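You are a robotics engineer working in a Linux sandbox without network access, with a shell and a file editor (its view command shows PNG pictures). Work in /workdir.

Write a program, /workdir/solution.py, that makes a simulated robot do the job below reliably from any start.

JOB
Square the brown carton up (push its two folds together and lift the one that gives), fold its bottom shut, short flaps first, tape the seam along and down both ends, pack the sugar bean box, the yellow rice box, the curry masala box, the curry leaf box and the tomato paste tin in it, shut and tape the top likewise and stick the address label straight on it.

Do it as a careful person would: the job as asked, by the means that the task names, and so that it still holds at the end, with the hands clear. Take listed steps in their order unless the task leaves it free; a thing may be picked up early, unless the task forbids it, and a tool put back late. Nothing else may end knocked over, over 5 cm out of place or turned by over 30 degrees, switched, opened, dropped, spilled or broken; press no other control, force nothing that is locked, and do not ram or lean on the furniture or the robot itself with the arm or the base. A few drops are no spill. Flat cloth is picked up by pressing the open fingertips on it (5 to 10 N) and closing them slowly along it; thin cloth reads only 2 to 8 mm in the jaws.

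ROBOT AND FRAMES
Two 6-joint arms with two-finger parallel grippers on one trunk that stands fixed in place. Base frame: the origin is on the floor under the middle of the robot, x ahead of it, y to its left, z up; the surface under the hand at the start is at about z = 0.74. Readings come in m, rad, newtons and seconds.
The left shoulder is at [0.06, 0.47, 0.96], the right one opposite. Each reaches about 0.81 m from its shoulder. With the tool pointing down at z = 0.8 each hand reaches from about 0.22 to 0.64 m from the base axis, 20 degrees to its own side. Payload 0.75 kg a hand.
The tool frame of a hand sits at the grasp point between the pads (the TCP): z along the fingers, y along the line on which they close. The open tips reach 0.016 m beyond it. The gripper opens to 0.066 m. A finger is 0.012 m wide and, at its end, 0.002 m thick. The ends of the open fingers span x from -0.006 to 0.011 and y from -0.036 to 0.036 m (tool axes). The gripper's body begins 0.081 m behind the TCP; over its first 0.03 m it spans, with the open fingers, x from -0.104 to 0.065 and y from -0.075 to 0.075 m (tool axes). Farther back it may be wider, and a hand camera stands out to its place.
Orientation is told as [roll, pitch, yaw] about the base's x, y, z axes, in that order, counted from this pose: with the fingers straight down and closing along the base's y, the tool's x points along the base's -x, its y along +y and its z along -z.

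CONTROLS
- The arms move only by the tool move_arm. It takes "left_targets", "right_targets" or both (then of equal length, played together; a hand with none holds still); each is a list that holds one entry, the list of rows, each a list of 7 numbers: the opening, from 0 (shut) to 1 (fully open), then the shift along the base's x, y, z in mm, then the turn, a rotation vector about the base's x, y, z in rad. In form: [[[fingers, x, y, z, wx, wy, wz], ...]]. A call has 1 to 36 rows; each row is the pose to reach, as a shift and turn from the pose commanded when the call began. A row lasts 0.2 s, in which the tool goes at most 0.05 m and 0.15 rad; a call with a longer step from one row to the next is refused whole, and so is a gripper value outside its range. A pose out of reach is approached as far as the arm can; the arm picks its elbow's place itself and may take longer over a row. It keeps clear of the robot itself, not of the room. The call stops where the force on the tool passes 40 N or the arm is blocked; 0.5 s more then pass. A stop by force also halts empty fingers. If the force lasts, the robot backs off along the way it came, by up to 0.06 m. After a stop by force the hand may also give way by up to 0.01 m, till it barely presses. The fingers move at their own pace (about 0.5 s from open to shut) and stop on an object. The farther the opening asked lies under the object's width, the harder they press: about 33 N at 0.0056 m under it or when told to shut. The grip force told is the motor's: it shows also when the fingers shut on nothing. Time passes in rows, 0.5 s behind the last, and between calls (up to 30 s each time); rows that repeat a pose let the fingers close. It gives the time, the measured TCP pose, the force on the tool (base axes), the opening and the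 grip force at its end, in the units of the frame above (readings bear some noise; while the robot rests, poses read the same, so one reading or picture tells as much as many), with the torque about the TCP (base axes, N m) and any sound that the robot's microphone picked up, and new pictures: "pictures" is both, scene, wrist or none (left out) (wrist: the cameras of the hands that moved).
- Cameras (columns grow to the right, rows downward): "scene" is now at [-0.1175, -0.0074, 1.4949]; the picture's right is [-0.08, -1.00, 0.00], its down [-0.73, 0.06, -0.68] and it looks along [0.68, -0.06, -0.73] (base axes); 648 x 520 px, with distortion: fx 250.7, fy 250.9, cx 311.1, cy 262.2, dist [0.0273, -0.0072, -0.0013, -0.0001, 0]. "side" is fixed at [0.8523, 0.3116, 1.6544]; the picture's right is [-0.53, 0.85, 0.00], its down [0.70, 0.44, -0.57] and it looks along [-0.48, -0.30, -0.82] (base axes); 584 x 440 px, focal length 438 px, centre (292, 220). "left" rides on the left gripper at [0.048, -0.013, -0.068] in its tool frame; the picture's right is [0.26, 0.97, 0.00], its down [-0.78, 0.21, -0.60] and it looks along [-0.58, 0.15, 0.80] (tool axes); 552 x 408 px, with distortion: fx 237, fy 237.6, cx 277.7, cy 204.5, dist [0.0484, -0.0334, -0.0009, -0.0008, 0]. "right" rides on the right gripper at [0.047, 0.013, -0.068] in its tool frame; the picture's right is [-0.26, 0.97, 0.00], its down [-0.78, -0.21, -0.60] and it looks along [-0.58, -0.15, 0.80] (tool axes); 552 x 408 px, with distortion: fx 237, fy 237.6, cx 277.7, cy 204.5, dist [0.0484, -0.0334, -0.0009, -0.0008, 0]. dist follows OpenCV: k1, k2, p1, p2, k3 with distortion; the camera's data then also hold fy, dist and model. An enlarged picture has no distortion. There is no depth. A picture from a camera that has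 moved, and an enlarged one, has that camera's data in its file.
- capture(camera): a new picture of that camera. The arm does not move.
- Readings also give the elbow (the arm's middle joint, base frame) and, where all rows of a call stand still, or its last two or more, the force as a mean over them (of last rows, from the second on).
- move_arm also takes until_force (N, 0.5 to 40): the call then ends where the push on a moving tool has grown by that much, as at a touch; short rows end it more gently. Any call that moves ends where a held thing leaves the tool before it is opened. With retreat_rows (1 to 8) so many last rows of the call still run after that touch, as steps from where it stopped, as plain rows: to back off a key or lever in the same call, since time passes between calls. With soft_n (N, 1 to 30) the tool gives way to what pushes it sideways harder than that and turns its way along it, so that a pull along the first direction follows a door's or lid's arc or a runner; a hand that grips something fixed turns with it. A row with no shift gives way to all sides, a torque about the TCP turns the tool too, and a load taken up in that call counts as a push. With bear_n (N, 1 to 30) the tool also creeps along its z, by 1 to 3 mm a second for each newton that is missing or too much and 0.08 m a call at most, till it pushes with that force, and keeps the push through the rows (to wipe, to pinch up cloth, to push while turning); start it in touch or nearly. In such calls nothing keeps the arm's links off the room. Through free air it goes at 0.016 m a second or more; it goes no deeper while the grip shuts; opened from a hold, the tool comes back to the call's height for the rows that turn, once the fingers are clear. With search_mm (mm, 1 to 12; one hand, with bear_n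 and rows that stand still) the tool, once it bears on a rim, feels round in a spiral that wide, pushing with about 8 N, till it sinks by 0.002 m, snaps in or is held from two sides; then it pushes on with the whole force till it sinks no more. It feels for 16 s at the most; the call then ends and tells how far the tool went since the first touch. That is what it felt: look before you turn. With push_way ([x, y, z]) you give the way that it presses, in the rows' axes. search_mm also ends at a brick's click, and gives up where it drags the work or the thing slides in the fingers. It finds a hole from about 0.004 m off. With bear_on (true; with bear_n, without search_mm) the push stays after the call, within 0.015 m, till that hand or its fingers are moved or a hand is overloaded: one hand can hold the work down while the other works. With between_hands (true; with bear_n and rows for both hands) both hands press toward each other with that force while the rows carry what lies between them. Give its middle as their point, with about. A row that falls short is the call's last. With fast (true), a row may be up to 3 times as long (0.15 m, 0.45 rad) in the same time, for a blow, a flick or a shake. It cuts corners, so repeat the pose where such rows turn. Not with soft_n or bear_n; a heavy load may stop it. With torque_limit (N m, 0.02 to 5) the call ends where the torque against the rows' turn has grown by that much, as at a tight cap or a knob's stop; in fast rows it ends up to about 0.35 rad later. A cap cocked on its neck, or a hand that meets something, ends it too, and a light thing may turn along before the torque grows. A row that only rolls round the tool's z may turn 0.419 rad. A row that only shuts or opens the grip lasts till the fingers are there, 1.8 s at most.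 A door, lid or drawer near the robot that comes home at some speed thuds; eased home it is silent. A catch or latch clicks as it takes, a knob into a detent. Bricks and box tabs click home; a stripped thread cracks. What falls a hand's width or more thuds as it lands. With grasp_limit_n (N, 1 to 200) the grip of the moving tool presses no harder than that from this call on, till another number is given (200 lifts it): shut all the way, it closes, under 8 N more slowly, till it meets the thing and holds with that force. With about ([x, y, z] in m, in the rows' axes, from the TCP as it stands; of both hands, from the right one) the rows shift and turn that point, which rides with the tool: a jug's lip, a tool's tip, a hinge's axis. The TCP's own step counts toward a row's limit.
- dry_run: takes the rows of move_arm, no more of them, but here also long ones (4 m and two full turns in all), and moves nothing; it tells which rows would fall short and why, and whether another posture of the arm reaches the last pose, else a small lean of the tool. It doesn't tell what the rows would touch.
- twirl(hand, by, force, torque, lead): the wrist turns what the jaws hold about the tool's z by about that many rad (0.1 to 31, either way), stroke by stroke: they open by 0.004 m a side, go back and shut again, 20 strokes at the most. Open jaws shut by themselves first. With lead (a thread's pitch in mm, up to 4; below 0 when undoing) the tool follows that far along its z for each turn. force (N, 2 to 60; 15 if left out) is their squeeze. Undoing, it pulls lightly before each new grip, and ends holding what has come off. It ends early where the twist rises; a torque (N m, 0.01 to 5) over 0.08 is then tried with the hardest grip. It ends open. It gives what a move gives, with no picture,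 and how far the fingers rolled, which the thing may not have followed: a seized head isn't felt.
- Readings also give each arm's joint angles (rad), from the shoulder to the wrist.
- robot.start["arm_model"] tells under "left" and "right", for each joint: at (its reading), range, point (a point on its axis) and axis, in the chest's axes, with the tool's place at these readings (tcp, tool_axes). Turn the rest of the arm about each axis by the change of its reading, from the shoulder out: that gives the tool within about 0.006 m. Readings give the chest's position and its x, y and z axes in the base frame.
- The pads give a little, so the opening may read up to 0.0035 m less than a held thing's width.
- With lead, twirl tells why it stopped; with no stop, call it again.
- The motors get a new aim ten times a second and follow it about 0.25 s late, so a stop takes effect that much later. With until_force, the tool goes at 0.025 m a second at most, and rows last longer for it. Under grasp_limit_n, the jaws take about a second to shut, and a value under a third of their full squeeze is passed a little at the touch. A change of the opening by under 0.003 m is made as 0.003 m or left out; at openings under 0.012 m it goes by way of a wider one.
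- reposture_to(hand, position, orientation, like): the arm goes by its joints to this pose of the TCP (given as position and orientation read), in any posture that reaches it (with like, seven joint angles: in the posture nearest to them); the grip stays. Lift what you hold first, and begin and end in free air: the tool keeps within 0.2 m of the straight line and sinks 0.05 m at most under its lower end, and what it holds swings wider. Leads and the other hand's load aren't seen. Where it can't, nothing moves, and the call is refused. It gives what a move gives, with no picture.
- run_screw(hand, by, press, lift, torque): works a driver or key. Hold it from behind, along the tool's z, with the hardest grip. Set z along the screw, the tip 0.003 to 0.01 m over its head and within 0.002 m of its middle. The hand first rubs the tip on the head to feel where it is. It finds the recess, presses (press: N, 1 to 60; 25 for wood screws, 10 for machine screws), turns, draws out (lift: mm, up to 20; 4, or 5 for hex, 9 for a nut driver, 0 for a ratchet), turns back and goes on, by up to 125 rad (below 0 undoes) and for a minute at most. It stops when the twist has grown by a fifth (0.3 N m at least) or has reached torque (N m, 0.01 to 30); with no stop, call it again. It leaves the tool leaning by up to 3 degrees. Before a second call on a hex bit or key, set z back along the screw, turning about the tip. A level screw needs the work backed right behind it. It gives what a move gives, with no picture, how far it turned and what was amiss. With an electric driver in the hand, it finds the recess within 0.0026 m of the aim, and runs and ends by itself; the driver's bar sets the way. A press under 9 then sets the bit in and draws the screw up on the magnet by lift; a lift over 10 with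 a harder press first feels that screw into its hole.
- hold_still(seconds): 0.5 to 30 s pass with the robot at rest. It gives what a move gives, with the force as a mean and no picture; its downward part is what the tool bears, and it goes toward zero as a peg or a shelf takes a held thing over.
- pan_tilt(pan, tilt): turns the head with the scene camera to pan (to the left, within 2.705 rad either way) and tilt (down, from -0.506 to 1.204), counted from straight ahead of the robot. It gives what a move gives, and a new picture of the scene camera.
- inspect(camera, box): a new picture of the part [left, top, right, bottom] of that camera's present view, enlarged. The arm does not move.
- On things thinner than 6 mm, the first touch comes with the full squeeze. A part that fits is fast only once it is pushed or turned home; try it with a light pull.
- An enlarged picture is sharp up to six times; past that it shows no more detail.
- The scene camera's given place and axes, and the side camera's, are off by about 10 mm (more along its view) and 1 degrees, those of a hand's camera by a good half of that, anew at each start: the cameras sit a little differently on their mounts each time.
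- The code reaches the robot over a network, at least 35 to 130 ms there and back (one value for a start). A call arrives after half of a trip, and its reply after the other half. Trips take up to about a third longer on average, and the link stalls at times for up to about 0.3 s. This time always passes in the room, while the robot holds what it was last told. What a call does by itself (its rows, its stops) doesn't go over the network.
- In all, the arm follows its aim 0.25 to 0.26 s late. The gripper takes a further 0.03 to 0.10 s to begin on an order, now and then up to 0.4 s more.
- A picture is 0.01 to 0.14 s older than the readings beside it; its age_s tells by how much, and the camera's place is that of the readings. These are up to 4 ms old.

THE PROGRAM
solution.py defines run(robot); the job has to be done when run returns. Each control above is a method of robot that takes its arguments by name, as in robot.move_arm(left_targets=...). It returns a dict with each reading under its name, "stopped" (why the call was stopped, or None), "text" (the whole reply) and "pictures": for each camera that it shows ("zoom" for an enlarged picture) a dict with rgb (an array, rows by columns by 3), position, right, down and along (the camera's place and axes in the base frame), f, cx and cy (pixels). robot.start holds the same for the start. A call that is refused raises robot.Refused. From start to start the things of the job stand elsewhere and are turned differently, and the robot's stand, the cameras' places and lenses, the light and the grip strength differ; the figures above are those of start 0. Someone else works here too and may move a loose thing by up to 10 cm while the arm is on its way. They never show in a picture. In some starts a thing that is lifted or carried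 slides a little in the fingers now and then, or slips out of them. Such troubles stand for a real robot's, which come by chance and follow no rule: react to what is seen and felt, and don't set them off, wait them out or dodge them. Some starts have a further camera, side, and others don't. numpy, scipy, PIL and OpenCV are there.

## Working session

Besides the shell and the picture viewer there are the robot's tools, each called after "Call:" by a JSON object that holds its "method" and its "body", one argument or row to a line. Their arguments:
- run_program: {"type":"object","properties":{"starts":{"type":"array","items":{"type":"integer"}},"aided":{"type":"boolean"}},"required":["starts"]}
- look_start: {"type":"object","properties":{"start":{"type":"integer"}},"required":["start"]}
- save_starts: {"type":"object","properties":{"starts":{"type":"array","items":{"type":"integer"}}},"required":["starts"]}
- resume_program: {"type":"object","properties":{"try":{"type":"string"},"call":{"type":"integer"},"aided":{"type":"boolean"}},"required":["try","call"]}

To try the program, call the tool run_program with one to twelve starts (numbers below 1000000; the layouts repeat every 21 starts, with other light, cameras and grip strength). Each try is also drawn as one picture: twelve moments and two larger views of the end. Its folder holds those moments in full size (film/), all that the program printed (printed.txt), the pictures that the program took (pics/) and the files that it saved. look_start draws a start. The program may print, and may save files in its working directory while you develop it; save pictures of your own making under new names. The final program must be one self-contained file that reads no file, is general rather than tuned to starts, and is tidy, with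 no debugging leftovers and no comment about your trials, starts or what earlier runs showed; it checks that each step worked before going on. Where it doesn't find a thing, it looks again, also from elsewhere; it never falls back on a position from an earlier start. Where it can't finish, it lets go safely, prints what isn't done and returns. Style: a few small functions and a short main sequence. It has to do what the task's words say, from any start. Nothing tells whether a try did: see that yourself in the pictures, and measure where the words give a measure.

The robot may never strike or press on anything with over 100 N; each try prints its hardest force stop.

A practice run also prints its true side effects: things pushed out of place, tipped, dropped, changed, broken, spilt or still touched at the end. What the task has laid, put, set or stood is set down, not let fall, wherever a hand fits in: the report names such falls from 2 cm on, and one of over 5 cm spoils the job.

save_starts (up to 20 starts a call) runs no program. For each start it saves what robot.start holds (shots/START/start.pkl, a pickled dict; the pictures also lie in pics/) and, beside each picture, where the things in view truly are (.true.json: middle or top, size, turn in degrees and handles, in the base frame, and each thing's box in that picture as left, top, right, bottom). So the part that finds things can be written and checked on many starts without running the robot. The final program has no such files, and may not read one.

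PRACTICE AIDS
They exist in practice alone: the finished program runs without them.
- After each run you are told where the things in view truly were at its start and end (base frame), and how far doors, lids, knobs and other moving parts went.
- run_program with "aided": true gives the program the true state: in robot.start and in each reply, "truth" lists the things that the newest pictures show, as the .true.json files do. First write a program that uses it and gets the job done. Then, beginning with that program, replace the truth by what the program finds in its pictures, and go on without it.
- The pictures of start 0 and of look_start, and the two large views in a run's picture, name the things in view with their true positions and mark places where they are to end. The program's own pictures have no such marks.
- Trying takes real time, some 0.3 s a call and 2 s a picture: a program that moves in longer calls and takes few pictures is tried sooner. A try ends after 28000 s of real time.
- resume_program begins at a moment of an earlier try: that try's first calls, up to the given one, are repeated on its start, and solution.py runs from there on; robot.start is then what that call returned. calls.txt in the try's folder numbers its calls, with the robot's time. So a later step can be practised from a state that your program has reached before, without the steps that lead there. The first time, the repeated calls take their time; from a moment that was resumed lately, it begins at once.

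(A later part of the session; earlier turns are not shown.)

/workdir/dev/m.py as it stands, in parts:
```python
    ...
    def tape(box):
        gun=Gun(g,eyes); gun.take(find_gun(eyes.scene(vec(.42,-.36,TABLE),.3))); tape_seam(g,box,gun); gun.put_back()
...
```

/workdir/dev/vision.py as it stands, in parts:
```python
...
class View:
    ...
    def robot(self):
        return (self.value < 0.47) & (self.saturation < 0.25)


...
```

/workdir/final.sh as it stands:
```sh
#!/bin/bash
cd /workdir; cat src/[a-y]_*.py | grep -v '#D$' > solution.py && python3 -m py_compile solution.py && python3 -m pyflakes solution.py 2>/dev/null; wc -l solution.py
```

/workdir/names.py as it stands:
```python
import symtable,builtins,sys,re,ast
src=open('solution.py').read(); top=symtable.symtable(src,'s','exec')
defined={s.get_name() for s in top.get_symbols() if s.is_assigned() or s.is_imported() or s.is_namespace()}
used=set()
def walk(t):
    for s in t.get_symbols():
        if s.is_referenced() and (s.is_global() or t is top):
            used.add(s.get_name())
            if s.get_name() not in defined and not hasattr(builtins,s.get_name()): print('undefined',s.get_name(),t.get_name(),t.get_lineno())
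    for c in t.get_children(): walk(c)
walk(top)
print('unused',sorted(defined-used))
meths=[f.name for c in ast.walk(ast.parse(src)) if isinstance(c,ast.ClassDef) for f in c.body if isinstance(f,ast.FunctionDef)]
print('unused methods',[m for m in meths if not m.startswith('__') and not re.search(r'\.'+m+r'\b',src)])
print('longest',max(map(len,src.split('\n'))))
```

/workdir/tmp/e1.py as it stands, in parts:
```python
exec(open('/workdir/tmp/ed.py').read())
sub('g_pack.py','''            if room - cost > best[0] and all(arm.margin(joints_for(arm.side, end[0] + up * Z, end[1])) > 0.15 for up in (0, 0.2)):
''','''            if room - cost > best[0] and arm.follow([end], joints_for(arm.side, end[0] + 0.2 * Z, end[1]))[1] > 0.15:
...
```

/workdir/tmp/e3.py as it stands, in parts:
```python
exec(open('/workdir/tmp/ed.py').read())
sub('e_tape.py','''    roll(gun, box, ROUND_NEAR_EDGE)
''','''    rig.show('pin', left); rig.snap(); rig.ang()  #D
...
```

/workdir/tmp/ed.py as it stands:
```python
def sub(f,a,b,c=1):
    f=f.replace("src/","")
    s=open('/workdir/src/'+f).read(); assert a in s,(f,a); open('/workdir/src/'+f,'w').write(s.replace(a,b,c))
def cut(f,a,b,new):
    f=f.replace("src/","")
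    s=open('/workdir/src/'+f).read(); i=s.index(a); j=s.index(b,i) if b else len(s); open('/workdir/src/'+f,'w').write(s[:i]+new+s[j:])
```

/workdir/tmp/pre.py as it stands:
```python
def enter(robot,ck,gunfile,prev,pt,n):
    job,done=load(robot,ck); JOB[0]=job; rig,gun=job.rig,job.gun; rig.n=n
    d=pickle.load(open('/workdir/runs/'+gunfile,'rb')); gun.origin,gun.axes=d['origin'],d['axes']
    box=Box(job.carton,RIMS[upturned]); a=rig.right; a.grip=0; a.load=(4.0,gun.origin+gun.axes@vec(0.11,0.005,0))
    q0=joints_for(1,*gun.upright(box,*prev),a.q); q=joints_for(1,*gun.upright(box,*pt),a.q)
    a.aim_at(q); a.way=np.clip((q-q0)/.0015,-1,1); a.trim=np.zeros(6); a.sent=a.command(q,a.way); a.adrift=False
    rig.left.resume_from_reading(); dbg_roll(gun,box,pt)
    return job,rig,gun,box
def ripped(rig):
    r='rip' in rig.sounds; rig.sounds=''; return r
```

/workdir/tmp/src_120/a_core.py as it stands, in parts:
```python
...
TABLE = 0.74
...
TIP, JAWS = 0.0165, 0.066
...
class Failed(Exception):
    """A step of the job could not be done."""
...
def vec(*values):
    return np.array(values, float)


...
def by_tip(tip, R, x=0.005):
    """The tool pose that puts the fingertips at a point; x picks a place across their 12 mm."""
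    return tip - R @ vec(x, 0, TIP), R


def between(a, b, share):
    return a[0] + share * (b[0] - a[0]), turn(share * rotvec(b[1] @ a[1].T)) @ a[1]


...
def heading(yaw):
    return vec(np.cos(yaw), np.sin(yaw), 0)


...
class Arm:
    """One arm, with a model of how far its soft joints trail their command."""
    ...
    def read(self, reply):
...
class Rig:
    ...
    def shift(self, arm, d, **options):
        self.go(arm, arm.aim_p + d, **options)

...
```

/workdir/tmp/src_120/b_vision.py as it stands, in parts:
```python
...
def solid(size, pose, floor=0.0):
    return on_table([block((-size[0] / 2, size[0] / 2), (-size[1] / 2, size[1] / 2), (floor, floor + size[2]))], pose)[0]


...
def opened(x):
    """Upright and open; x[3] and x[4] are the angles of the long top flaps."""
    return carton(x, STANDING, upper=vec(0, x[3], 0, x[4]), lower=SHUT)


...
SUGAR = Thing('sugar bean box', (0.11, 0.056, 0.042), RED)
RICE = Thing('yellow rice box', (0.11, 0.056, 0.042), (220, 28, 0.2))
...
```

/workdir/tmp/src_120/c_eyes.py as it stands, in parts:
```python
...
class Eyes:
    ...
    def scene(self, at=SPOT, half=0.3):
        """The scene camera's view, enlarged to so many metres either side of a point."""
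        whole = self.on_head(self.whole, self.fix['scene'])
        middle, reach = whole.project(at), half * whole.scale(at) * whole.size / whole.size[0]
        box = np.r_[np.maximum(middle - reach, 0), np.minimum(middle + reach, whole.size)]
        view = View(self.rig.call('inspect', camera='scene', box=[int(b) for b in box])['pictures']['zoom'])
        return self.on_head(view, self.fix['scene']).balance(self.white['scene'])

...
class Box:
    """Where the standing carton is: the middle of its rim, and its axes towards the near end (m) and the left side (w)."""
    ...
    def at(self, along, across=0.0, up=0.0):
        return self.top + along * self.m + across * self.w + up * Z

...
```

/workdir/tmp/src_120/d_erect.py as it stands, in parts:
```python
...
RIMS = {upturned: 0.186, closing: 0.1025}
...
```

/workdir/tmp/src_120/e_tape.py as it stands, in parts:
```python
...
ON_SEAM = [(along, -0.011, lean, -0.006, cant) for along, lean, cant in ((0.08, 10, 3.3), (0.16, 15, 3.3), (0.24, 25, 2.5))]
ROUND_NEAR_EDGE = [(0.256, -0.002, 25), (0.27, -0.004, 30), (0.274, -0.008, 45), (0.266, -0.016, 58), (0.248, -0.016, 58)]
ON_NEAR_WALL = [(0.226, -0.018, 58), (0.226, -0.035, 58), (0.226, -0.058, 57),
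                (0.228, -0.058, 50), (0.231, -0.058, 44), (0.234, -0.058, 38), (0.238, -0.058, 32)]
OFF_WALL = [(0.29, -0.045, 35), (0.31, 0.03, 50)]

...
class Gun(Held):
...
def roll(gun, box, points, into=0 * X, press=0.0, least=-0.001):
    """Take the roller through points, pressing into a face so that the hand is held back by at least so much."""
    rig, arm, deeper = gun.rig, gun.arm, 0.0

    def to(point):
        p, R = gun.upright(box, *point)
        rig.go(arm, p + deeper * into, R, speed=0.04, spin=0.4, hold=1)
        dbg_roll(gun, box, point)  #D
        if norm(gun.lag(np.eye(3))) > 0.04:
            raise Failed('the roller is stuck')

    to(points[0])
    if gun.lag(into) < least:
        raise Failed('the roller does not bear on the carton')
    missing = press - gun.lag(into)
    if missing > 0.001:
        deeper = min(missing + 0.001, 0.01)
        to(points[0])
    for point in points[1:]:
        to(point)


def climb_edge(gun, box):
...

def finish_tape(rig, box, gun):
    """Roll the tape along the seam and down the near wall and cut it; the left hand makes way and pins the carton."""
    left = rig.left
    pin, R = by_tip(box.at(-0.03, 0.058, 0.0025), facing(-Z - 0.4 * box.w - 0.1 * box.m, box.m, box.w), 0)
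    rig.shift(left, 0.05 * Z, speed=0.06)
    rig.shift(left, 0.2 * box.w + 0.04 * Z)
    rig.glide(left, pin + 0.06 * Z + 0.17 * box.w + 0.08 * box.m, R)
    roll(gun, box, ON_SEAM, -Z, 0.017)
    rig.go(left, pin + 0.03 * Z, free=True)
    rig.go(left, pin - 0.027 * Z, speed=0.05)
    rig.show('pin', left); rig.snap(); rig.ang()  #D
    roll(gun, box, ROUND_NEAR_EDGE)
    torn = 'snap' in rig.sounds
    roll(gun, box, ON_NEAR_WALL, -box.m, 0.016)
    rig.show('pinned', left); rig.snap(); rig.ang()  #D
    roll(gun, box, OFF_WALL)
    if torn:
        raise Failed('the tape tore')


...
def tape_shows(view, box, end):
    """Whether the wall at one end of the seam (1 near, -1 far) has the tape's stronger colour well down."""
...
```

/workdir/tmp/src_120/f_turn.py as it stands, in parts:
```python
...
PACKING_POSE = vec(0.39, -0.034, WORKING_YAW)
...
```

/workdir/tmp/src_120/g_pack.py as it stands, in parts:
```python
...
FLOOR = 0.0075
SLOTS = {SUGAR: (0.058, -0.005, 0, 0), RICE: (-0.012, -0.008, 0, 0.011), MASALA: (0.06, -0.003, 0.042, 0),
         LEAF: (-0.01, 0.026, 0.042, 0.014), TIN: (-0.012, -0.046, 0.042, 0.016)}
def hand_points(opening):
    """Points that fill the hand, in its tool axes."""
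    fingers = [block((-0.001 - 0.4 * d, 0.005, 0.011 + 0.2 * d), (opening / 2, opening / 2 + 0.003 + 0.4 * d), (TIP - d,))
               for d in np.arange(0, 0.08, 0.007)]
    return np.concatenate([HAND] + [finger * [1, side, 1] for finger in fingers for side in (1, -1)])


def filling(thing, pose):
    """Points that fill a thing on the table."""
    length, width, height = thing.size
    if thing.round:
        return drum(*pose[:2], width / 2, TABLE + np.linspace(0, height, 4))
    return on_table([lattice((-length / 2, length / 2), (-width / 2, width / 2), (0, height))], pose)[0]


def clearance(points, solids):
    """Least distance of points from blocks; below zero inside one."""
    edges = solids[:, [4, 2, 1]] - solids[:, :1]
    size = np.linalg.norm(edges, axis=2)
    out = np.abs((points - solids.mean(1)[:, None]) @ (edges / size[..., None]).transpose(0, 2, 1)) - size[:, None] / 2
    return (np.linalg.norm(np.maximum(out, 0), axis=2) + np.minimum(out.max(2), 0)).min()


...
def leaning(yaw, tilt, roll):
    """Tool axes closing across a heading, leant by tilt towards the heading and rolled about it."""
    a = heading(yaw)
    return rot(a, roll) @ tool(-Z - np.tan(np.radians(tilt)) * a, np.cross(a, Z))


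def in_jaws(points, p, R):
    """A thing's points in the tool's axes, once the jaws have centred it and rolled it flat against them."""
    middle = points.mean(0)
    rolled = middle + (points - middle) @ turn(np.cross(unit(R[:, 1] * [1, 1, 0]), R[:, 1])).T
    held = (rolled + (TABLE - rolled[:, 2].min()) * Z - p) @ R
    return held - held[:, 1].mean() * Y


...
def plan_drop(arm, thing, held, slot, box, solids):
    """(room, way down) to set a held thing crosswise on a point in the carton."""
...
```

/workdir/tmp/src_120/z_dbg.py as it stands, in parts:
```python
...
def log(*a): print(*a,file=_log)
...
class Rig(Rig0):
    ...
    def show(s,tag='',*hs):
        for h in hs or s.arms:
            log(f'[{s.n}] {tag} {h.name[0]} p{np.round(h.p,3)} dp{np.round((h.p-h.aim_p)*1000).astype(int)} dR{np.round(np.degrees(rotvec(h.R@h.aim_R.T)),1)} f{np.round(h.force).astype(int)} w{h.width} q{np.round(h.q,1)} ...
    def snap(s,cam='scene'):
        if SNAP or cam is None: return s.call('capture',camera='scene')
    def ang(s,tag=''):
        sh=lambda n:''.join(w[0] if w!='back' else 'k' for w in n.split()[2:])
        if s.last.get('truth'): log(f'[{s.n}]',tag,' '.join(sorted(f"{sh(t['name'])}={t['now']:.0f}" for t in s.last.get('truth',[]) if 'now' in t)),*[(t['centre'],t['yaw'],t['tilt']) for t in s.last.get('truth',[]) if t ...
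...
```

View /workdir/tmp/m.png

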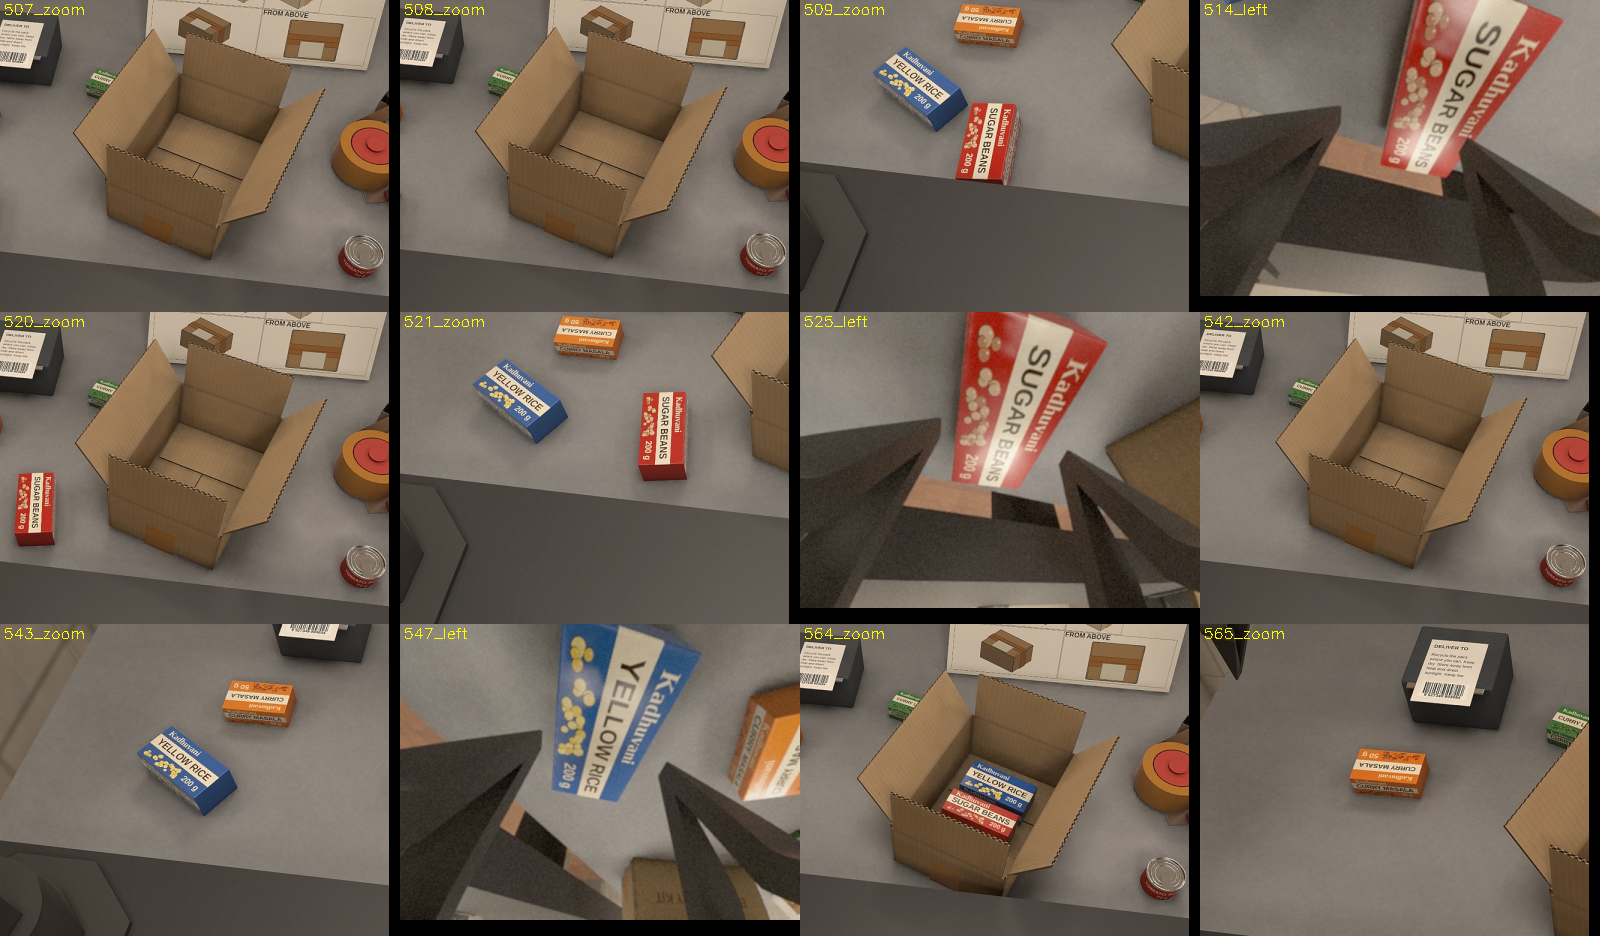

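```bash
cd /workdir && python3 - <<'E'
import sys; sys.path.insert(0,'tmp')
from ed import *
cut('e_tape.py','ROUND_NEAR_EDGE =','OFF_WALL =','''ROUND_NEAR_EDGE = [(0.256, -0.002, 25, -0.004), (0.27, -0.004, 30, -0.004), (0.274, -0.008, 45), (0.266, -0.016, 58)]
ON_NEAR_WALL = [(0.226, -0.018, 58), (0.226, -0.035, 58)]
CUT = [(0.226, -0.058, 57), (0.228, -0.058, 50), (0.231, -0.058, 44), (0.234, -0.058, 38), (0.238, -0.058, 32)]
''')
sub('e_tape.py','''    """Take the roller through points, pressing into a face so that the hand is held back by at least so much."""
''','''    """Take the roller through points, pressing into a face so that the hand is held back by at least so much.

    Gives how much deeper than the points it had to go for that."""
''')
sub('e_tape.py','''    for point in points[1:]:
        to(point)
''','''    for point in points[1:]:
        to(point)
    return deeper
''')
sub('e_tape.py','''def finish_tape(''','''def descend_wall(rig, box, gun):
    """Roll down the near wall and cut the tape. It is heard to unwind only where the roller is in line with the seam."""
    def shifted(points):
        return [(along - deeper, up, lean, across) for along, up, lean in points]

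    deeper = 0.0
    for across in (-0.005, -0.016, 0.006, -0.026):
        rig.sounds = ''
        roll(gun, box, shifted([(0.248, -0.016, 58)]))
        deeper += roll(gun, box, shifted(ON_NEAR_WALL), -box.m, 0.016)
        if 'rip' in rig.sounds:
            roll(gun, box, shifted(CUT))
            return
        roll(gun, box, shifted([(0.256, -0.035, 58), (0.256, -0.016, 58)]))
    raise Failed('the tape did not take hold on the near wall')


def finish_tape(''')
sub('e_tape.py','''    torn = 'snap' in rig.sounds
    roll(gun, box, ON_NEAR_WALL, -box.m, 0.016)
    rig.show('pinned', left); rig.snap(); rig.ang()  #D
    roll(gun, box, OFF_WALL)
    if torn:
        raise Failed('the tape tore')
''','''    if 'snap' in rig.sounds:
        raise Failed('the tape tore')
    descend_wall(rig, box, gun)
    rig.show('pinned', left); rig.snap(); rig.ang()  #D
    roll(gun, box, OFF_WALL)
''')
E
cat > tmp/exp.py <<'E'
def run(robot):
    r=robot.capture(camera='scene')
    for t in r['truth']:
        if t['name'] in('brown carton','sugar bean box','yellow rice box','brown carton inside'): log(t['name'],t.get('centre') or t.get('top'),t['yaw'],t.get('tilt'))
    log(robot.start['text'][:900])
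    robot.inspect(camera='scene',box=[180,230,440,440])
E
./x.sh tmp/exp.py; sed -n '/^def leave_seam/,/^def tape_shows/p' src/e_tape.py | head -3
```

```text
def leave_seam(rig, box, gun):
    """Lift both hands off the carton and bring the gun round to its side."""
    left, right = rig.arms
```

Call:
{"method": "resume_program", "body": {
  "try": "120_start137",
  "call": 501,
  "aided": true
}}

```text
start 137: the program ran to its end; ended at 866 s after 2 calls; force stops 0; side effects: pk rice is still touched; pk carton left top is still touched; pk beans is still touched; picture: runs/128_start137/film.png
truly, at the start (base frame, m): brown carton middle [0.376, 0.075, 0.742], turned -90.0 degrees; sugar bean box middle [0.261, 0.299, 0.761], turned -174.0 degrees; brown carton inside top [0.331, 0.075, 0.828], turned -90.0 degrees; yellow rice box middle [0.339, 0.416, 0.761], turned -121.0 degrees; curry masala box middle [0.463, 0.358, 0.755], turned 91.0 degrees; curry leaf box middle [0.564, 0.127, 0.754], turned -107.0 degrees; tomato paste tin middle [0.271, -0.285, 0.759], turned -90.0 degrees; address label middle [0.591, 0.3, 0.815], turned -90.0 degrees; brown carton back wall middle [0.376, -0.095, 0.752], turned to 178.0 degrees (shut 90.0, open 0.0); brown carton back bottom flap middle [0.282, -0.095, 0.752], turned to 0.0 degrees (shut 90.0, open 0.0); brown carton back top flap middle [0.47, -0.095, 0.752], turned to 0.0 degrees (shut 90.0, open 0.0); brown carton front bottom flap middle [0.282, 0.075, 0.742], turned to 0.0 degrees (shut 90.0, open 0.0); brown carton left wall middle [0.376, 0.11, 0.749], turned to 2.0 degrees (shut 90.0, open 0.0); brown carton left bottom flap middle [0.286, 0.11, 0.749], turned to 0.0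 degrees (shut 90.0, open 0.0); brown carton front top flap middle [0.47, 0.075, 0.742], turned to 0.0 degrees (shut 90.0, open 0.0); brown carton left top flap middle [0.466, 0.11, 0.749], turned to 0.0 degrees (shut 90.0, open 0.0)
truly, at the end (base frame, m): brown carton middle [0.322, -0.101, 0.792], turned 157.0 degrees; sugar bean box middle [0.337, -0.013, 0.774], turned -111.0 degrees; brown carton inside top [0.357, -0.022, 0.748], turned 157.0 degrees; yellow rice box middle [0.398, -0.034, 0.771], turned -112.0 degrees; curry masala box middle [0.463, 0.358, 0.755], turned 91.0 degrees; curry leaf box middle [0.564, 0.127, 0.754], turned -107.0 degrees; tomato paste tin middle [0.271, -0.285, 0.759], turned -90.0 degrees; address label middle [0.591, 0.3, 0.815], turned -90.0 degrees; brown carton left bottom flap middle [0.425, -0.053, 0.746], turned to 89.9 degrees (shut 90.0, open 0.0); brown carton front bottom flap middle [0.34, -0.062, 0.742], turned to 90.0 degrees (shut 90.0, open 0.0); brown carton left wall middle [0.466, -0.068, 0.792], turned to 87.8 degrees (shut 90.0, open 0.0); brown carton back bottom flap middle [0.368, 0.021, 0.742], turned to 90.2 degrees (shut 90.0, open 0.0); brown carton back wall middle [0.385, 0.061, 0.793], turned to 92.2 degrees (shut 90.0, open 0.0); brown carton left top flap middle [0.467, -0.069, 0.882], turned to -2.4 degrees (shut 90.0, open 0.0); brown carton right bottom flap middle [0.282, 0.012, 0.746], turned to 89.9 degrees (shut 90.0, open 0.0); brown carton back top flap middle [0.395, 0.083, 0.879], turned to -35.0 degrees (shut 90.0, open 0.0)
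truly, parts that move: brown carton back wall turns from 90 (shut) to 0 (open) degrees: 178 at the start, 45 to 178 on the way, 92.2 at the end; brown carton back bottom flap turns from 90 (shut) to 0 (open) degrees: 0 at the start, -1.5 to 90.3 on the way, 90.2 at the end; brown carton back top flap turns from 90 (shut) to 0 (open) degrees: 0 at the start, -63.1 to 3.4 on the way, -35 at the end; brown carton front bottom flap turns from 90 (shut) to 0 (open) degrees: 0 at the start, -1.5 to 90.1 on the way, 90 at the end; brown carton left wall turns from 90 (shut) to 0 (open) degrees: 2 at the start, 2 to 135 on the way, 87.8 at the end; brown carton left bottom flap turns from 90 (shut) to 0 (open) degrees: 0 at the start, -3 to 151.8 on the way, 89.9 at the end; brown carton front top flap turns from 90 (shut) to 0 (open) degrees: 0 at the start, -63.1 to 8.8 on the way, -34.1 at the end; brown carton left top flap turns from 90 (shut) to 0 (open) degrees: 0 at the start, -2.4 to 0 on the way, -2.4 at the end
```

```bash
cd /workdir && cut -c1-900 runs/128_start137/log.txt; ls runs/128_start137/pics | tail -5; python3 mont.py 128_ 'film/11*.png,*zoom' 2 600
```

```text
brown carton [0.322, -0.101, 0.792] 157.0 90
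sugar bean box [0.337, -0.013, 0.774] -111.0 82
brown carton inside [0.357, -0.022, 0.748] 157.0 None
yellow rice box [0.398, -0.033, 0.771] -112.0 5
t: 866.1
left_position: [0.3955, -0.0389, 0.7805]
left_orientation: [0.046, -0.082, -2.033]
left_contact_force: [-8.0, 13.1, 2.9]
left_torque: [-0.2, -0.33, 0.09]
left_gripper_width: 0.0559
left_grip_force: 12.2
left_joint angles: [0.972, 1.145, 0.0, 0.595, 0.051, 1.323, -1.07]
left_elbow: [0.2282, 0.2241, 1.03]
right_position: [0.3286, -0.4129, 1.0511]
right_orientation: [0.054, -0.009, -0.005]
right_contact_force: [1.1, 0.2, -0.1]
right_torque: [0.03, 0.0, 0.01]
right_gripper_width: 0.0334
right_grip_force: 0.0
right_joint angles: [0.171, -0.291, 0.0, 1.908, 0.052, 1.506, 0.173]
right_elbow: [0.031, -0.4751, 1.264]
left joints allow a turn about the tool's z of: [1.92, -4.014]
chest position: [-0.0002, -0.0001, 0.9601]
chest axes: [[1.0, 0.0, 0.0001], [0.0, 1.0, -0.0001], [-0.0001, 0.0001, 1.0]]
head pan, tilt: [0.129, 1.009]
557_scene.json
557_scene.png
558_zoom.json
558_zoom.png
/workdir/runs/128_start137 2
```

View /workdir/tmp/m.png

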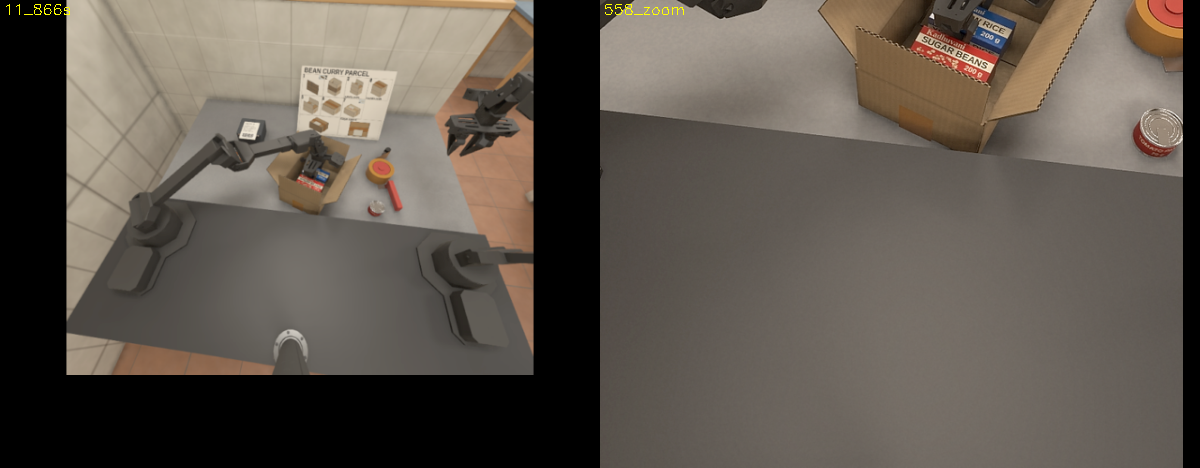

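Call:
{"method": "resume_program", "body": {
  "try": "120_start137",
  "call": 500,
  "aided": true
}}

```text
start 137: the program ran to its end; ended at 863 s after 2 calls; force stops 0; side effects: pk rice is still touched; picture: runs/129_start137/film.png
truly, at the start (base frame, m): brown carton middle [0.376, 0.075, 0.742], turned -90.0 degrees; sugar bean box middle [0.261, 0.299, 0.761], turned -174.0 degrees; brown carton inside top [0.331, 0.075, 0.828], turned -90.0 degrees; yellow rice box middle [0.339, 0.416, 0.761], turned -121.0 degrees; curry masala box middle [0.463, 0.358, 0.755], turned 91.0 degrees; curry leaf box middle [0.564, 0.127, 0.754], turned -107.0 degrees; tomato paste tin middle [0.271, -0.285, 0.759], turned -90.0 degrees; address label middle [0.591, 0.3, 0.815], turned -90.0 degrees; brown carton back wall middle [0.376, -0.095, 0.752], turned to 178.0 degrees (shut 90.0, open 0.0); brown carton back bottom flap middle [0.282, -0.095, 0.752], turned to 0.0 degrees (shut 90.0, open 0.0); brown carton back top flap middle [0.47, -0.095, 0.752], turned to 0.0 degrees (shut 90.0, open 0.0); brown carton front bottom flap middle [0.282, 0.075, 0.742], turned to 0.0 degrees (shut 90.0, open 0.0); brown carton left wall middle [0.376, 0.11, 0.749], turned to 2.0 degrees (shut 90.0, open 0.0); brown carton left bottom flap middle [0.286, 0.11, 0.749], turned to 0.0 degrees (shut 90.0, open 0.0); brown carton front top flap middle [0.47, 0.075, 0.742], turned to 0.0 degrees (shut 90.0, open 0.0); brown carton left top flap middle [0.466, 0.11, 0.749], turned to 0.0 degrees (shut 90.0, open 0.0)
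truly, at the end (base frame, m): brown carton middle [0.36, -0.112, 0.793], turned 159.0 degrees; sugar bean box middle [0.33, -0.007, 0.768], turned -110.0 degrees; brown carton inside top [0.391, -0.031, 0.748], turned 159.0 degrees; yellow rice box middle [0.338, 0.019, 0.952], turned -112.0 degrees; curry masala box middle [0.463, 0.358, 0.755], turned 91.0 degrees; curry leaf box middle [0.564, 0.127, 0.754], turned -107.0 degrees; tomato paste tin middle [0.271, -0.285, 0.759], turned -90.0 degrees; address label middle [0.591, 0.3, 0.815], turned -90.0 degrees; brown carton right top flap middle [0.275, 0.015, 0.882], turned to 0.4 degrees (shut 90.0, open 0.0); brown carton back top flap middle [0.426, 0.076, 0.878], turned to -35.1 degrees (shut 90.0, open 0.0); brown carton front top flap middle [0.351, -0.134, 0.879], turned to -34.1 degrees (shut 90.0, open 0.0); brown carton right wall middle [0.275, 0.015, 0.792], turned to 87.8 degrees (shut 90.0, open 0.0); brown carton back wall middle [0.417, 0.052, 0.792], turned to 92.2 degrees (shut 90.0, open 0.0); brown carton left top flap middle [0.502, -0.074, 0.882], turned to -0.0 degrees (shut 90.0, open 0.0); brown carton right bottom flap middle [0.316, 0.001, 0.746], turned to 89.9 degrees (shut 90.0, open 0.0); brown carton back bottom flap middle [0.401, 0.012, 0.742], turned to 90.2 degrees (shut 90.0, open 0.0)
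truly, parts that move: brown carton back wall turns from 90 (shut) to 0 (open) degrees: 178 at the start, 45 to 178 on the way, 92.2 at the end; brown carton back bottom flap turns from 90 (shut) to 0 (open) degrees: 0 at the start, -1.5 to 90.3 on the way, 90.2 at the end; brown carton back top flap turns from 90 (shut) to 0 (open) degrees: 0 at the start, -63.1 to 3.4 on the way, -35.1 at the end; brown carton front bottom flap turns from 90 (shut) to 0 (open) degrees: 0 at the start, -1.5 to 90.1 on the way, 89.9 at the end; brown carton left wall turns from 90 (shut) to 0 (open) degrees: 2 at the start, 2 to 135 on the way, 87.8 at the end; brown carton left bottom flap turns from 90 (shut) to 0 (open) degrees: 0 at the start, -3 to 151.8 on the way, 89.9 at the end; brown carton front top flap turns from 90 (shut) to 0 (open) degrees: 0 at the start, -63.1 to 8.8 on the way, -34.1 at the end; brown carton left top flap turns from 90 (shut) to 0 (open) degrees: 0 at the start, 0 to 0 on the way, -0 at the end
```

```bash
cd /workdir && cat tmp/s.py | head -30; grep -n "^SUGAR\|^RICE\|^MASALA\|^LEAF\|^TIN\|^PACKING_POSE\|^WORKING_YAW" src/*.py; cat > tmp/t1.py <<'E'
exec(open('/workdir/tmp/s.py').read())
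import time
def log(*a): pass
arms=[Arm('left',-1),Arm('right',1)]
for cp in ((0.391,-0.031,0),):
  x=np.r_[PACKING_POSE,-0.6,-0.6]
  box,parts=Box(x,FLOOR),np.array(opened(x))
  print(box.top,box.m)
  sugar=np.array([solid(SUGAR.size,vec(*box.at(0.058,-0.005)[:2],x[2]+np.pi/2))])+FLOOR*Z
  for arm in arms:
    for tilt,roll,off in ((10,0,0),(2,0,0),(26,0,0),(10,12,0),(10,-12,0),(18,24,0.012),(18,-24,0),(40,0,0.022)):
        pose=vec(.4,.3,0.); th=RICE; (_,width,height)=th.size
        R,(sine,cosine)=leaning(0,tilt,roll),heading(np.radians(90-abs(roll)))[:2]
        level = max(0.45 * height - 0.0004 * abs(roll), JAWS / 2 * sine + 0.006 * np.sin(np.radians(tilt)) - 0.001)
        p,R=by_tip(vec(.4+off,.3,TABLE+level),R); held=in_jaws(filling(th,pose),p,R)
        out=[]
        for along in (-0.012,-0.022,-0.028):
            room,way=plan_drop(arm,th,held,box.at(along,-0.008,0),box,parts)
            if way is None: out.append('none'); continue
            pts=np.r_[hand_points(th.size[1]),held]
            end=(way[-1][0]+.007*Z,way[-1][1])
            gap=min(clearance(pp+pts@RR.T,sugar) for pp,RR in (between(way[0],end,t) for t in np.linspace(0,1,60)))
            out.append(f'room {room*1000:.0f} gap {gap*1000:.0f}')
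        print(arm.name,tilt,roll,off,out)
E
python3 tmp/t1.py
```

```text
# offline prelude for the src build
import json,sys,glob,pickle,os
src=''.join(open(f).read() for f in sorted(glob.glob('/workdir/src/[a-y]_*.py')))
exec('\n'.join(l for l in src.split('\n') if not l.endswith('#D')))
np.set_printoptions(precision=3,suppress=True,linewidth=200)
def loadv(f,cam=None):
    d=pickle.load(open(f,'rb')); v=View.__new__(View); v.__dict__.update(d['view']); v.rgb=np.float32(v.rgb)
    cam=cam or 'scene'; d['v']=v.balance(d['white'][cam]); return d
def picview(f):
    c=json.load(open(f[:-4]+'.json')); c=c.get('camera',c) if isinstance(c.get('camera'),dict) else c
    return View(dict(c,rgb=cv2.imread(f)[...,::-1]))
def bgr(v,g=1.2): return np.clip(v.rgb*g,0,255).astype(np.uint8)[...,::-1].copy()
def dots(im,v,parts,col=(255,0,255)):
    for p in v.project(outline(v,parts)[0]@np.concatenate(parts)): cv2.circle(im,tuple(int(a) for a in p),1,col,-1)
    return im
def tile(ims,cols,W=420,names=None):
    H=int(W*.8); out=[]
    for i,im in enumerate(ims):
        k=min(W/im.shape[1],H/im.shape[0]); im=cv2.resize(im,None,fx=k,fy=k,interpolation=cv2.INTER_AREA); c=np.zeros((H,W,3),np.uint8); c[:im.shape[0],:im.shape[1]]=im[:H,:W]
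        if names: cv2.putText(c,str(names[i]),(3,14),0,.45,(0,255,255),1)
        out.append(c)
    while len(out)%cols: out.append(out[0]*0)
    cv2.imwrite('/workdir/tmp/m.png',np.vstack([np.hstack(out[i:i+cols]) for i in range(0,len(out),cols)]))
def truth(n):
    T={t['name']:t for f in glob.glob(f'/workdir/shots/{n}/pics/*.true.json') for t in json.load(open(f))['things']}
    t=T['brown carton back wall']; a=unit(t['axis']); yaw=np.arctan2(a[0],-a[1]); yaw=wrap(yaw+np.pi/2,np.pi)-np.pi/2; u=heading(yaw)
    T['flat']=np.r_[vec(*t['centre'][:2])-.085*u[:2],yaw]
    return T
def fake_arm(side,q=None):
    a=Arm('right' if side>0 else 'left',side); a.q=joints_for(side,PARKED*[1,side,1],DOWN) if q is None else q; a.aim_at(a.q); a.p,a.R=a.aim_p,a.aim_R; return a
src/b_vision.py:332:SUGAR = Thing('sugar bean box', (0.11, 0.056, 0.042), RED)
src/b_vision.py:333:RICE = Thing('yellow rice box', (0.11, 0.056, 0.042), (220, 28, 0.2))
src/b_vision.py:334:MASALA = Thing('curry masala box', (0.085, 0.05, 0.03), (24, 11, 0.62))
src/b_vision.py:335:LEAF = Thing('curry leaf box', (0.08, 0.046, 0.028), (110, 38, 0.22))
src/b_vision.py:336:TIN = Thing('tomato paste tin', (0.054, 0.054, 0.038), RED, bridge=0.012)
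src/d_erect.py:5:WORKING_YAW = np.radians(160)
src/f_turn.py:6:PACKING_POSE = vec(0.39, -0.034, WORKING_YAW)
[ 0.39  -0.034  0.747] [-0.94   0.342  0.   ]
left 10 0 0 ['room 9 gap 2', 'room 9 gap 12', 'room 9 gap 15']
left 2 0 0 ['room 10 gap 6', 'room 10 gap 12', 'room 10 gap 19']
left 26 0 0 ['room 10 gap 6', 'room 8 gap 16', 'room 10 gap 20']
left 10 12 0 ['room 8 gap -1', 'room 8 gap 8', 'room 7 gap 11']
left 10 -12 0 ['room 8 gap -1', 'room 8 gap 8', 'room 7 gap 11']
left 18 24 0.012 ['room 8 gap 1', 'room 10 gap 10', 'room 10 gap 15']
left 18 -24 0 ['room 7 gap -0', 'room 9 gap 6', 'room 9 gap 11']
left 40 0 0.022 ['none', 'none', 'none']
right 10 0 0 ['room 9 gap 4', 'room 9 gap 13', 'room 9 gap 18']
right 2 0 0 ['room 8 gap 5', 'room 8 gap 14', 'room 8 gap 19']
right 26 0 0 ['room 10 gap 6', 'room 10 gap 14', 'room 10 gap 20']
right 10 12 0 ['room 8 gap -0', 'room 8 gap 9', 'room 8 gap 14']
right 10 -12 0 ['room 8 gap -0', 'room 8 gap 9', 'room 8 gap 14']
right 18 24 0.012 ['room 10 gap 3', 'room 10 gap 12', 'room 10 gap 17']
right 18 -24 0 ['room 9 gap -1', 'room 9 gap 6', 'room 9 gap 11']
right 40 0 0.022 ['none', 'none', 'none']
```

```bash
cd /workdir && python3 - <<'E'
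import sys; sys.path.insert(0,'tmp')
from ed import *
sub('g_pack.py','RICE: (-0.012, -0.008, 0, 0.011)','RICE: (-0.023, -0.008, 0, 0.021)')
E
(cat tmp/pre.py; cat <<'P'
def run(robot):
    job,rig,gun,box=enter(robot,'113_start131/ck166','113_start131/v201_gun.pkl',(.16,-.011,15,-.006,3.3),(.24,-.011,25,-.006,2.5),221)
    rig.sounds=''; a=rig.right; a.sent=(a.sent[0]-.022*Z,a.sent[1])
    off=Box(job.carton+np.r_[.008*box.w[:2],0,0,0][:len(job.carton)],RIMS[upturned])
    try:
        roll(gun,box,ROUND_NEAR_EDGE)
        descend_wall(rig,off,gun)
        roll(gun,box,OFF_WALL)
    except Failed as e: log('FAILED',e)
    rig.shift(rig.right,-.12*box.w); tape_shows(job.eyes.scene(box.at(.122,0,-.02),.07),box,1); log(rig.sounds)
P
) > tmp/exp.py; ./x.sh tmp/exp.py
```

```text
(no output)
```

Call:
{"method": "resume_program", "body": {
  "try": "113_start131",
  "call": 221,
  "aided": true
}}

```text
start 131: the program ran to its end; ended at 370 s after 30 calls; force stops 0; side effects: pk carton back bottom is still touched; pk gun is still touched; picture: runs/130_start131/film.png
truly, at the start (base frame, m): brown carton middle [0.451, 0.085, 0.742], turned -81.0 degrees; sugar bean box middle [0.434, 0.272, 0.761], turned -175.0 degrees; brown carton inside top [0.407, 0.078, 0.828], turned -81.0 degrees; yellow rice box middle [0.271, 0.239, 0.761], turned -56.0 degrees; curry masala box middle [0.317, 0.415, 0.755], turned 169.0 degrees; curry leaf box middle [0.436, 0.432, 0.754], turned 42.0 degrees; tomato paste tin middle [0.244, -0.338, 0.759], turned -107.0 degrees; address label middle [0.675, 0.171, 0.815], turned -126.0 degrees; brown carton front bottom flap middle [0.358, 0.071, 0.742], turned to 0.0 degrees (shut 90.0, open 0.0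); brown carton back bottom flap middle [0.384, -0.097, 0.752], turned to 0.0 degrees (shut 90.0, open 0.0); brown carton left bottom flap middle [0.357, 0.106, 0.749], turned to 0.0 degrees (shut 90.0, open 0.0); brown carton back wall middle [0.477, -0.083, 0.752], turned to 178.0 degrees (shut 90.0, open 0.0); brown carton left wall middle [0.446, 0.12, 0.749], turned to 2.0 degrees (shut 90.0, open 0.0); brown carton front top flap middle [0.544, 0.099, 0.742], turned to 0.0 degrees (shut 90.0, open 0.0); brown carton back top flap middle [0.569, -0.069, 0.752], turned to 0.0 degrees (shut 90.0, open 0.0); brown carton left top flap middle [0.535, 0.133, 0.749], turned to 0.0 degrees (shut 90.0, open 0.0)
truly, at the end (base frame, m): brown carton middle [0.354, -0.147, 0.876], turned -20.0 degrees; sugar bean box middle [0.434, 0.272, 0.761], turned -175.0 degrees; brown carton inside top [0.384, -0.066, 0.921], turned -20.0 degrees; yellow rice box middle [0.271, 0.239, 0.761], turned -56.0 degrees; curry masala box middle [0.317, 0.415, 0.755], turned 169.0 degrees; curry leaf box middle [0.436, 0.432, 0.754], turned 42.0 degrees; tomato paste tin middle [0.244, -0.338, 0.759], turned -107.0 degrees; address label middle [0.675, 0.171, 0.815], turned -126.0 degrees; brown carton back bottom flap middle [0.405, -0.027, 0.926], turned to 90.3 degrees (shut 90.0, open 0.0); red tape gun middle [0.101, -0.061, 1.092], turned -23.0 degrees; brown carton back wall middle [0.42, 0.014, 0.876], turned to 92.3 degrees (shut 90.0, open 0.0); brown carton right bottom flap middle [0.461, -0.093, 0.921], turned to 92.0 degrees (shut 90.0, open 0.0); brown carton front bottom flap middle [0.369, -0.106, 0.927], turned to 89.9 degrees (shut 90.0, open 0.0); brown carton left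 bottom flap middle [0.313, -0.041, 0.922], turned to 90.6 degrees (shut 90.0, open 0.0); brown carton right wall middle [0.501, -0.109, 0.876], turned to 87.7 degrees (shut 90.0, open 0.0); brown carton back top flap middle [0.422, 0.018, 0.783], turned to -6.3 degrees (shut 90.0, open 0.0)
truly, parts that move: brown carton front bottom flap turns from 90 (shut) to 0 (open) degrees: 0 at the start, 0 to 90 on the way, 89.9 at the end; brown carton back bottom flap turns from 90 (shut) to 0 (open) degrees: 0 at the start, 0 to 90.3 on the way, 90.3 at the end; brown carton left bottom flap turns from 90 (shut) to 0 (open) degrees: 0 at the start, 0 to 90.6 on the way, 90.6 at the end; brown carton back wall turns from 90 (shut) to 0 (open) degrees: 178 at the start, 92.3 to 178 on the way, 92.3 at the end; brown carton left wall turns from 90 (shut) to 0 (open) degrees: 2 at the start, 2 to 2 on the way, 2 at the end; brown carton front top flap turns from 90 (shut) to 0 (open) degrees: 0 at the start, 0 to 0 on the way, 0 at the end; brown carton back top flap turns from 90 (shut) to 0 (open) degrees: 0 at the start, -6.5 to 0 on the way, -6.3 at the end; brown carton left top flap turns from 90 (shut) to 0 (open) degrees: 0 at the start, 0 to 0 on the way, 0 at the end
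```

```bash
cd /workdir && cut -c1-150 runs/130_start131/log.txt | grep -v slack; ./final.sh && python3 names.py; wc -l solution.py; grep -n "#D\|dbg\|log(" solution.py | head
```

```text
  221 (0.24, -0.011, 25.0, -0.006, 2.5) [-12.  -2.  14.] [-1. -3.  5.]  [-1.4 -2.1  1. ]
  223 (0.256, -0.002, 25.0, -0.004) [ 2. -2.  6.] [ 1.  6. -0.]  [ 1.1 -0.   0.3]
  225 (0.27, -0.004, 30.0, -0.004) [ 2. -1.  1.] [-2. -7. -7.]  [ 1.6 -0.4  0. ]
  226 (0.274, -0.008, 45.0) [ 4.  2. -0.] [-4. -6. -6.]  [ 1.6 -0.  -0.6]
  227 (0.266, -0.016, 58.0) [ 2. -1. -3.] [-2. -1. -2.]  [ 1.9 -0.3 -1. ]
  229 (0.248, -0.016, 58.0, -0.005) [ 7. -3. -2.] [ 7.  8. -4.]  [ 1.2  0.5 -0.6]
  230 (0.226, -0.018, 58.0, -0.005) [20. -1. -6.] [12.  8. -4.]  [ 0.3  1.9 -0.3]
  232 (0.226, -0.035, 58.0, -0.005) [19. -3. -7.] [8. 1. 0.]  [ 0.8  1.8 -0. ]
  233 (0.256, -0.035, 58.0, -0.005) [ 2. -3.  1.] [-4. -7. -4.]  [ 1.5 -0.3 -1. ]
  235 (0.256, -0.016, 58.0, -0.005) [ 3. -2.  2.] [ 0.  0. -8.]  [ 1.1 -0.1 -0.8]
  236 (0.248, -0.016, 58.0, -0.016) [  3. -14.  -0.] [ 6.  8. -4.]  [ 1.6 -0.1 -0.7]
  237 (0.226, -0.018, 58.0, -0.016) [ 19. -12.  -4.] [12.  8. -3.] r [ 0.3  1.9 -0.1]
  239 (0.226, -0.035, 58.0, -0.016) [ 18. -12.  -8.] [ 7. -0. -2.] r [ 0.6  1.8 -0.3]
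  240 (0.226, -0.058, 57.0, -0.016) [ 17. -13.  -5.] [ 6.  1. -1.]  [ 0.9  1.3 -0.4]
  242 (0.228, -0.058, 50.0, -0.016) [ 15. -13.  -5.] [ 9.  7. -6.]  [ 0.3  1.5 -0.6]
[243]  text: ['heard: snap']
  243 (0.231, -0.058, 44.0, -0.016) [ 14. -13.  -4.] [ 6.  5. -6.]  [ 0.9  1.1 -0.2]
  244 (0.234, -0.058, 38.0, -0.016) [ 14. -12.   1.] [ 5. -0. -6.]  [ 0.8  1.  -0.2]
  245 (0.238, -0.058, 32.0, -0.016) [13. -9.  6.] [ 5.  3. -7.]  [ 0.4  1.1 -0. ]
  247 (0.29, -0.045, 35.0) [3. 3. 0.] [-3. -7. -8.]  [ 1.6 -0.  -0.1]
  248 (0.31, 0.03, 50.0) [4. 1. 1.] [-6. -8. -7.]  [ 1.5 -0.1 -0.7]
tape 1 [0.29, 0.29, 0.23, 0.23, 0.22, 0.21, 0.08]
heard: ripheard: ripheard: snap
2203 solution.py
unused ['run']
unused methods []
longest 138
2203 solution.py
```

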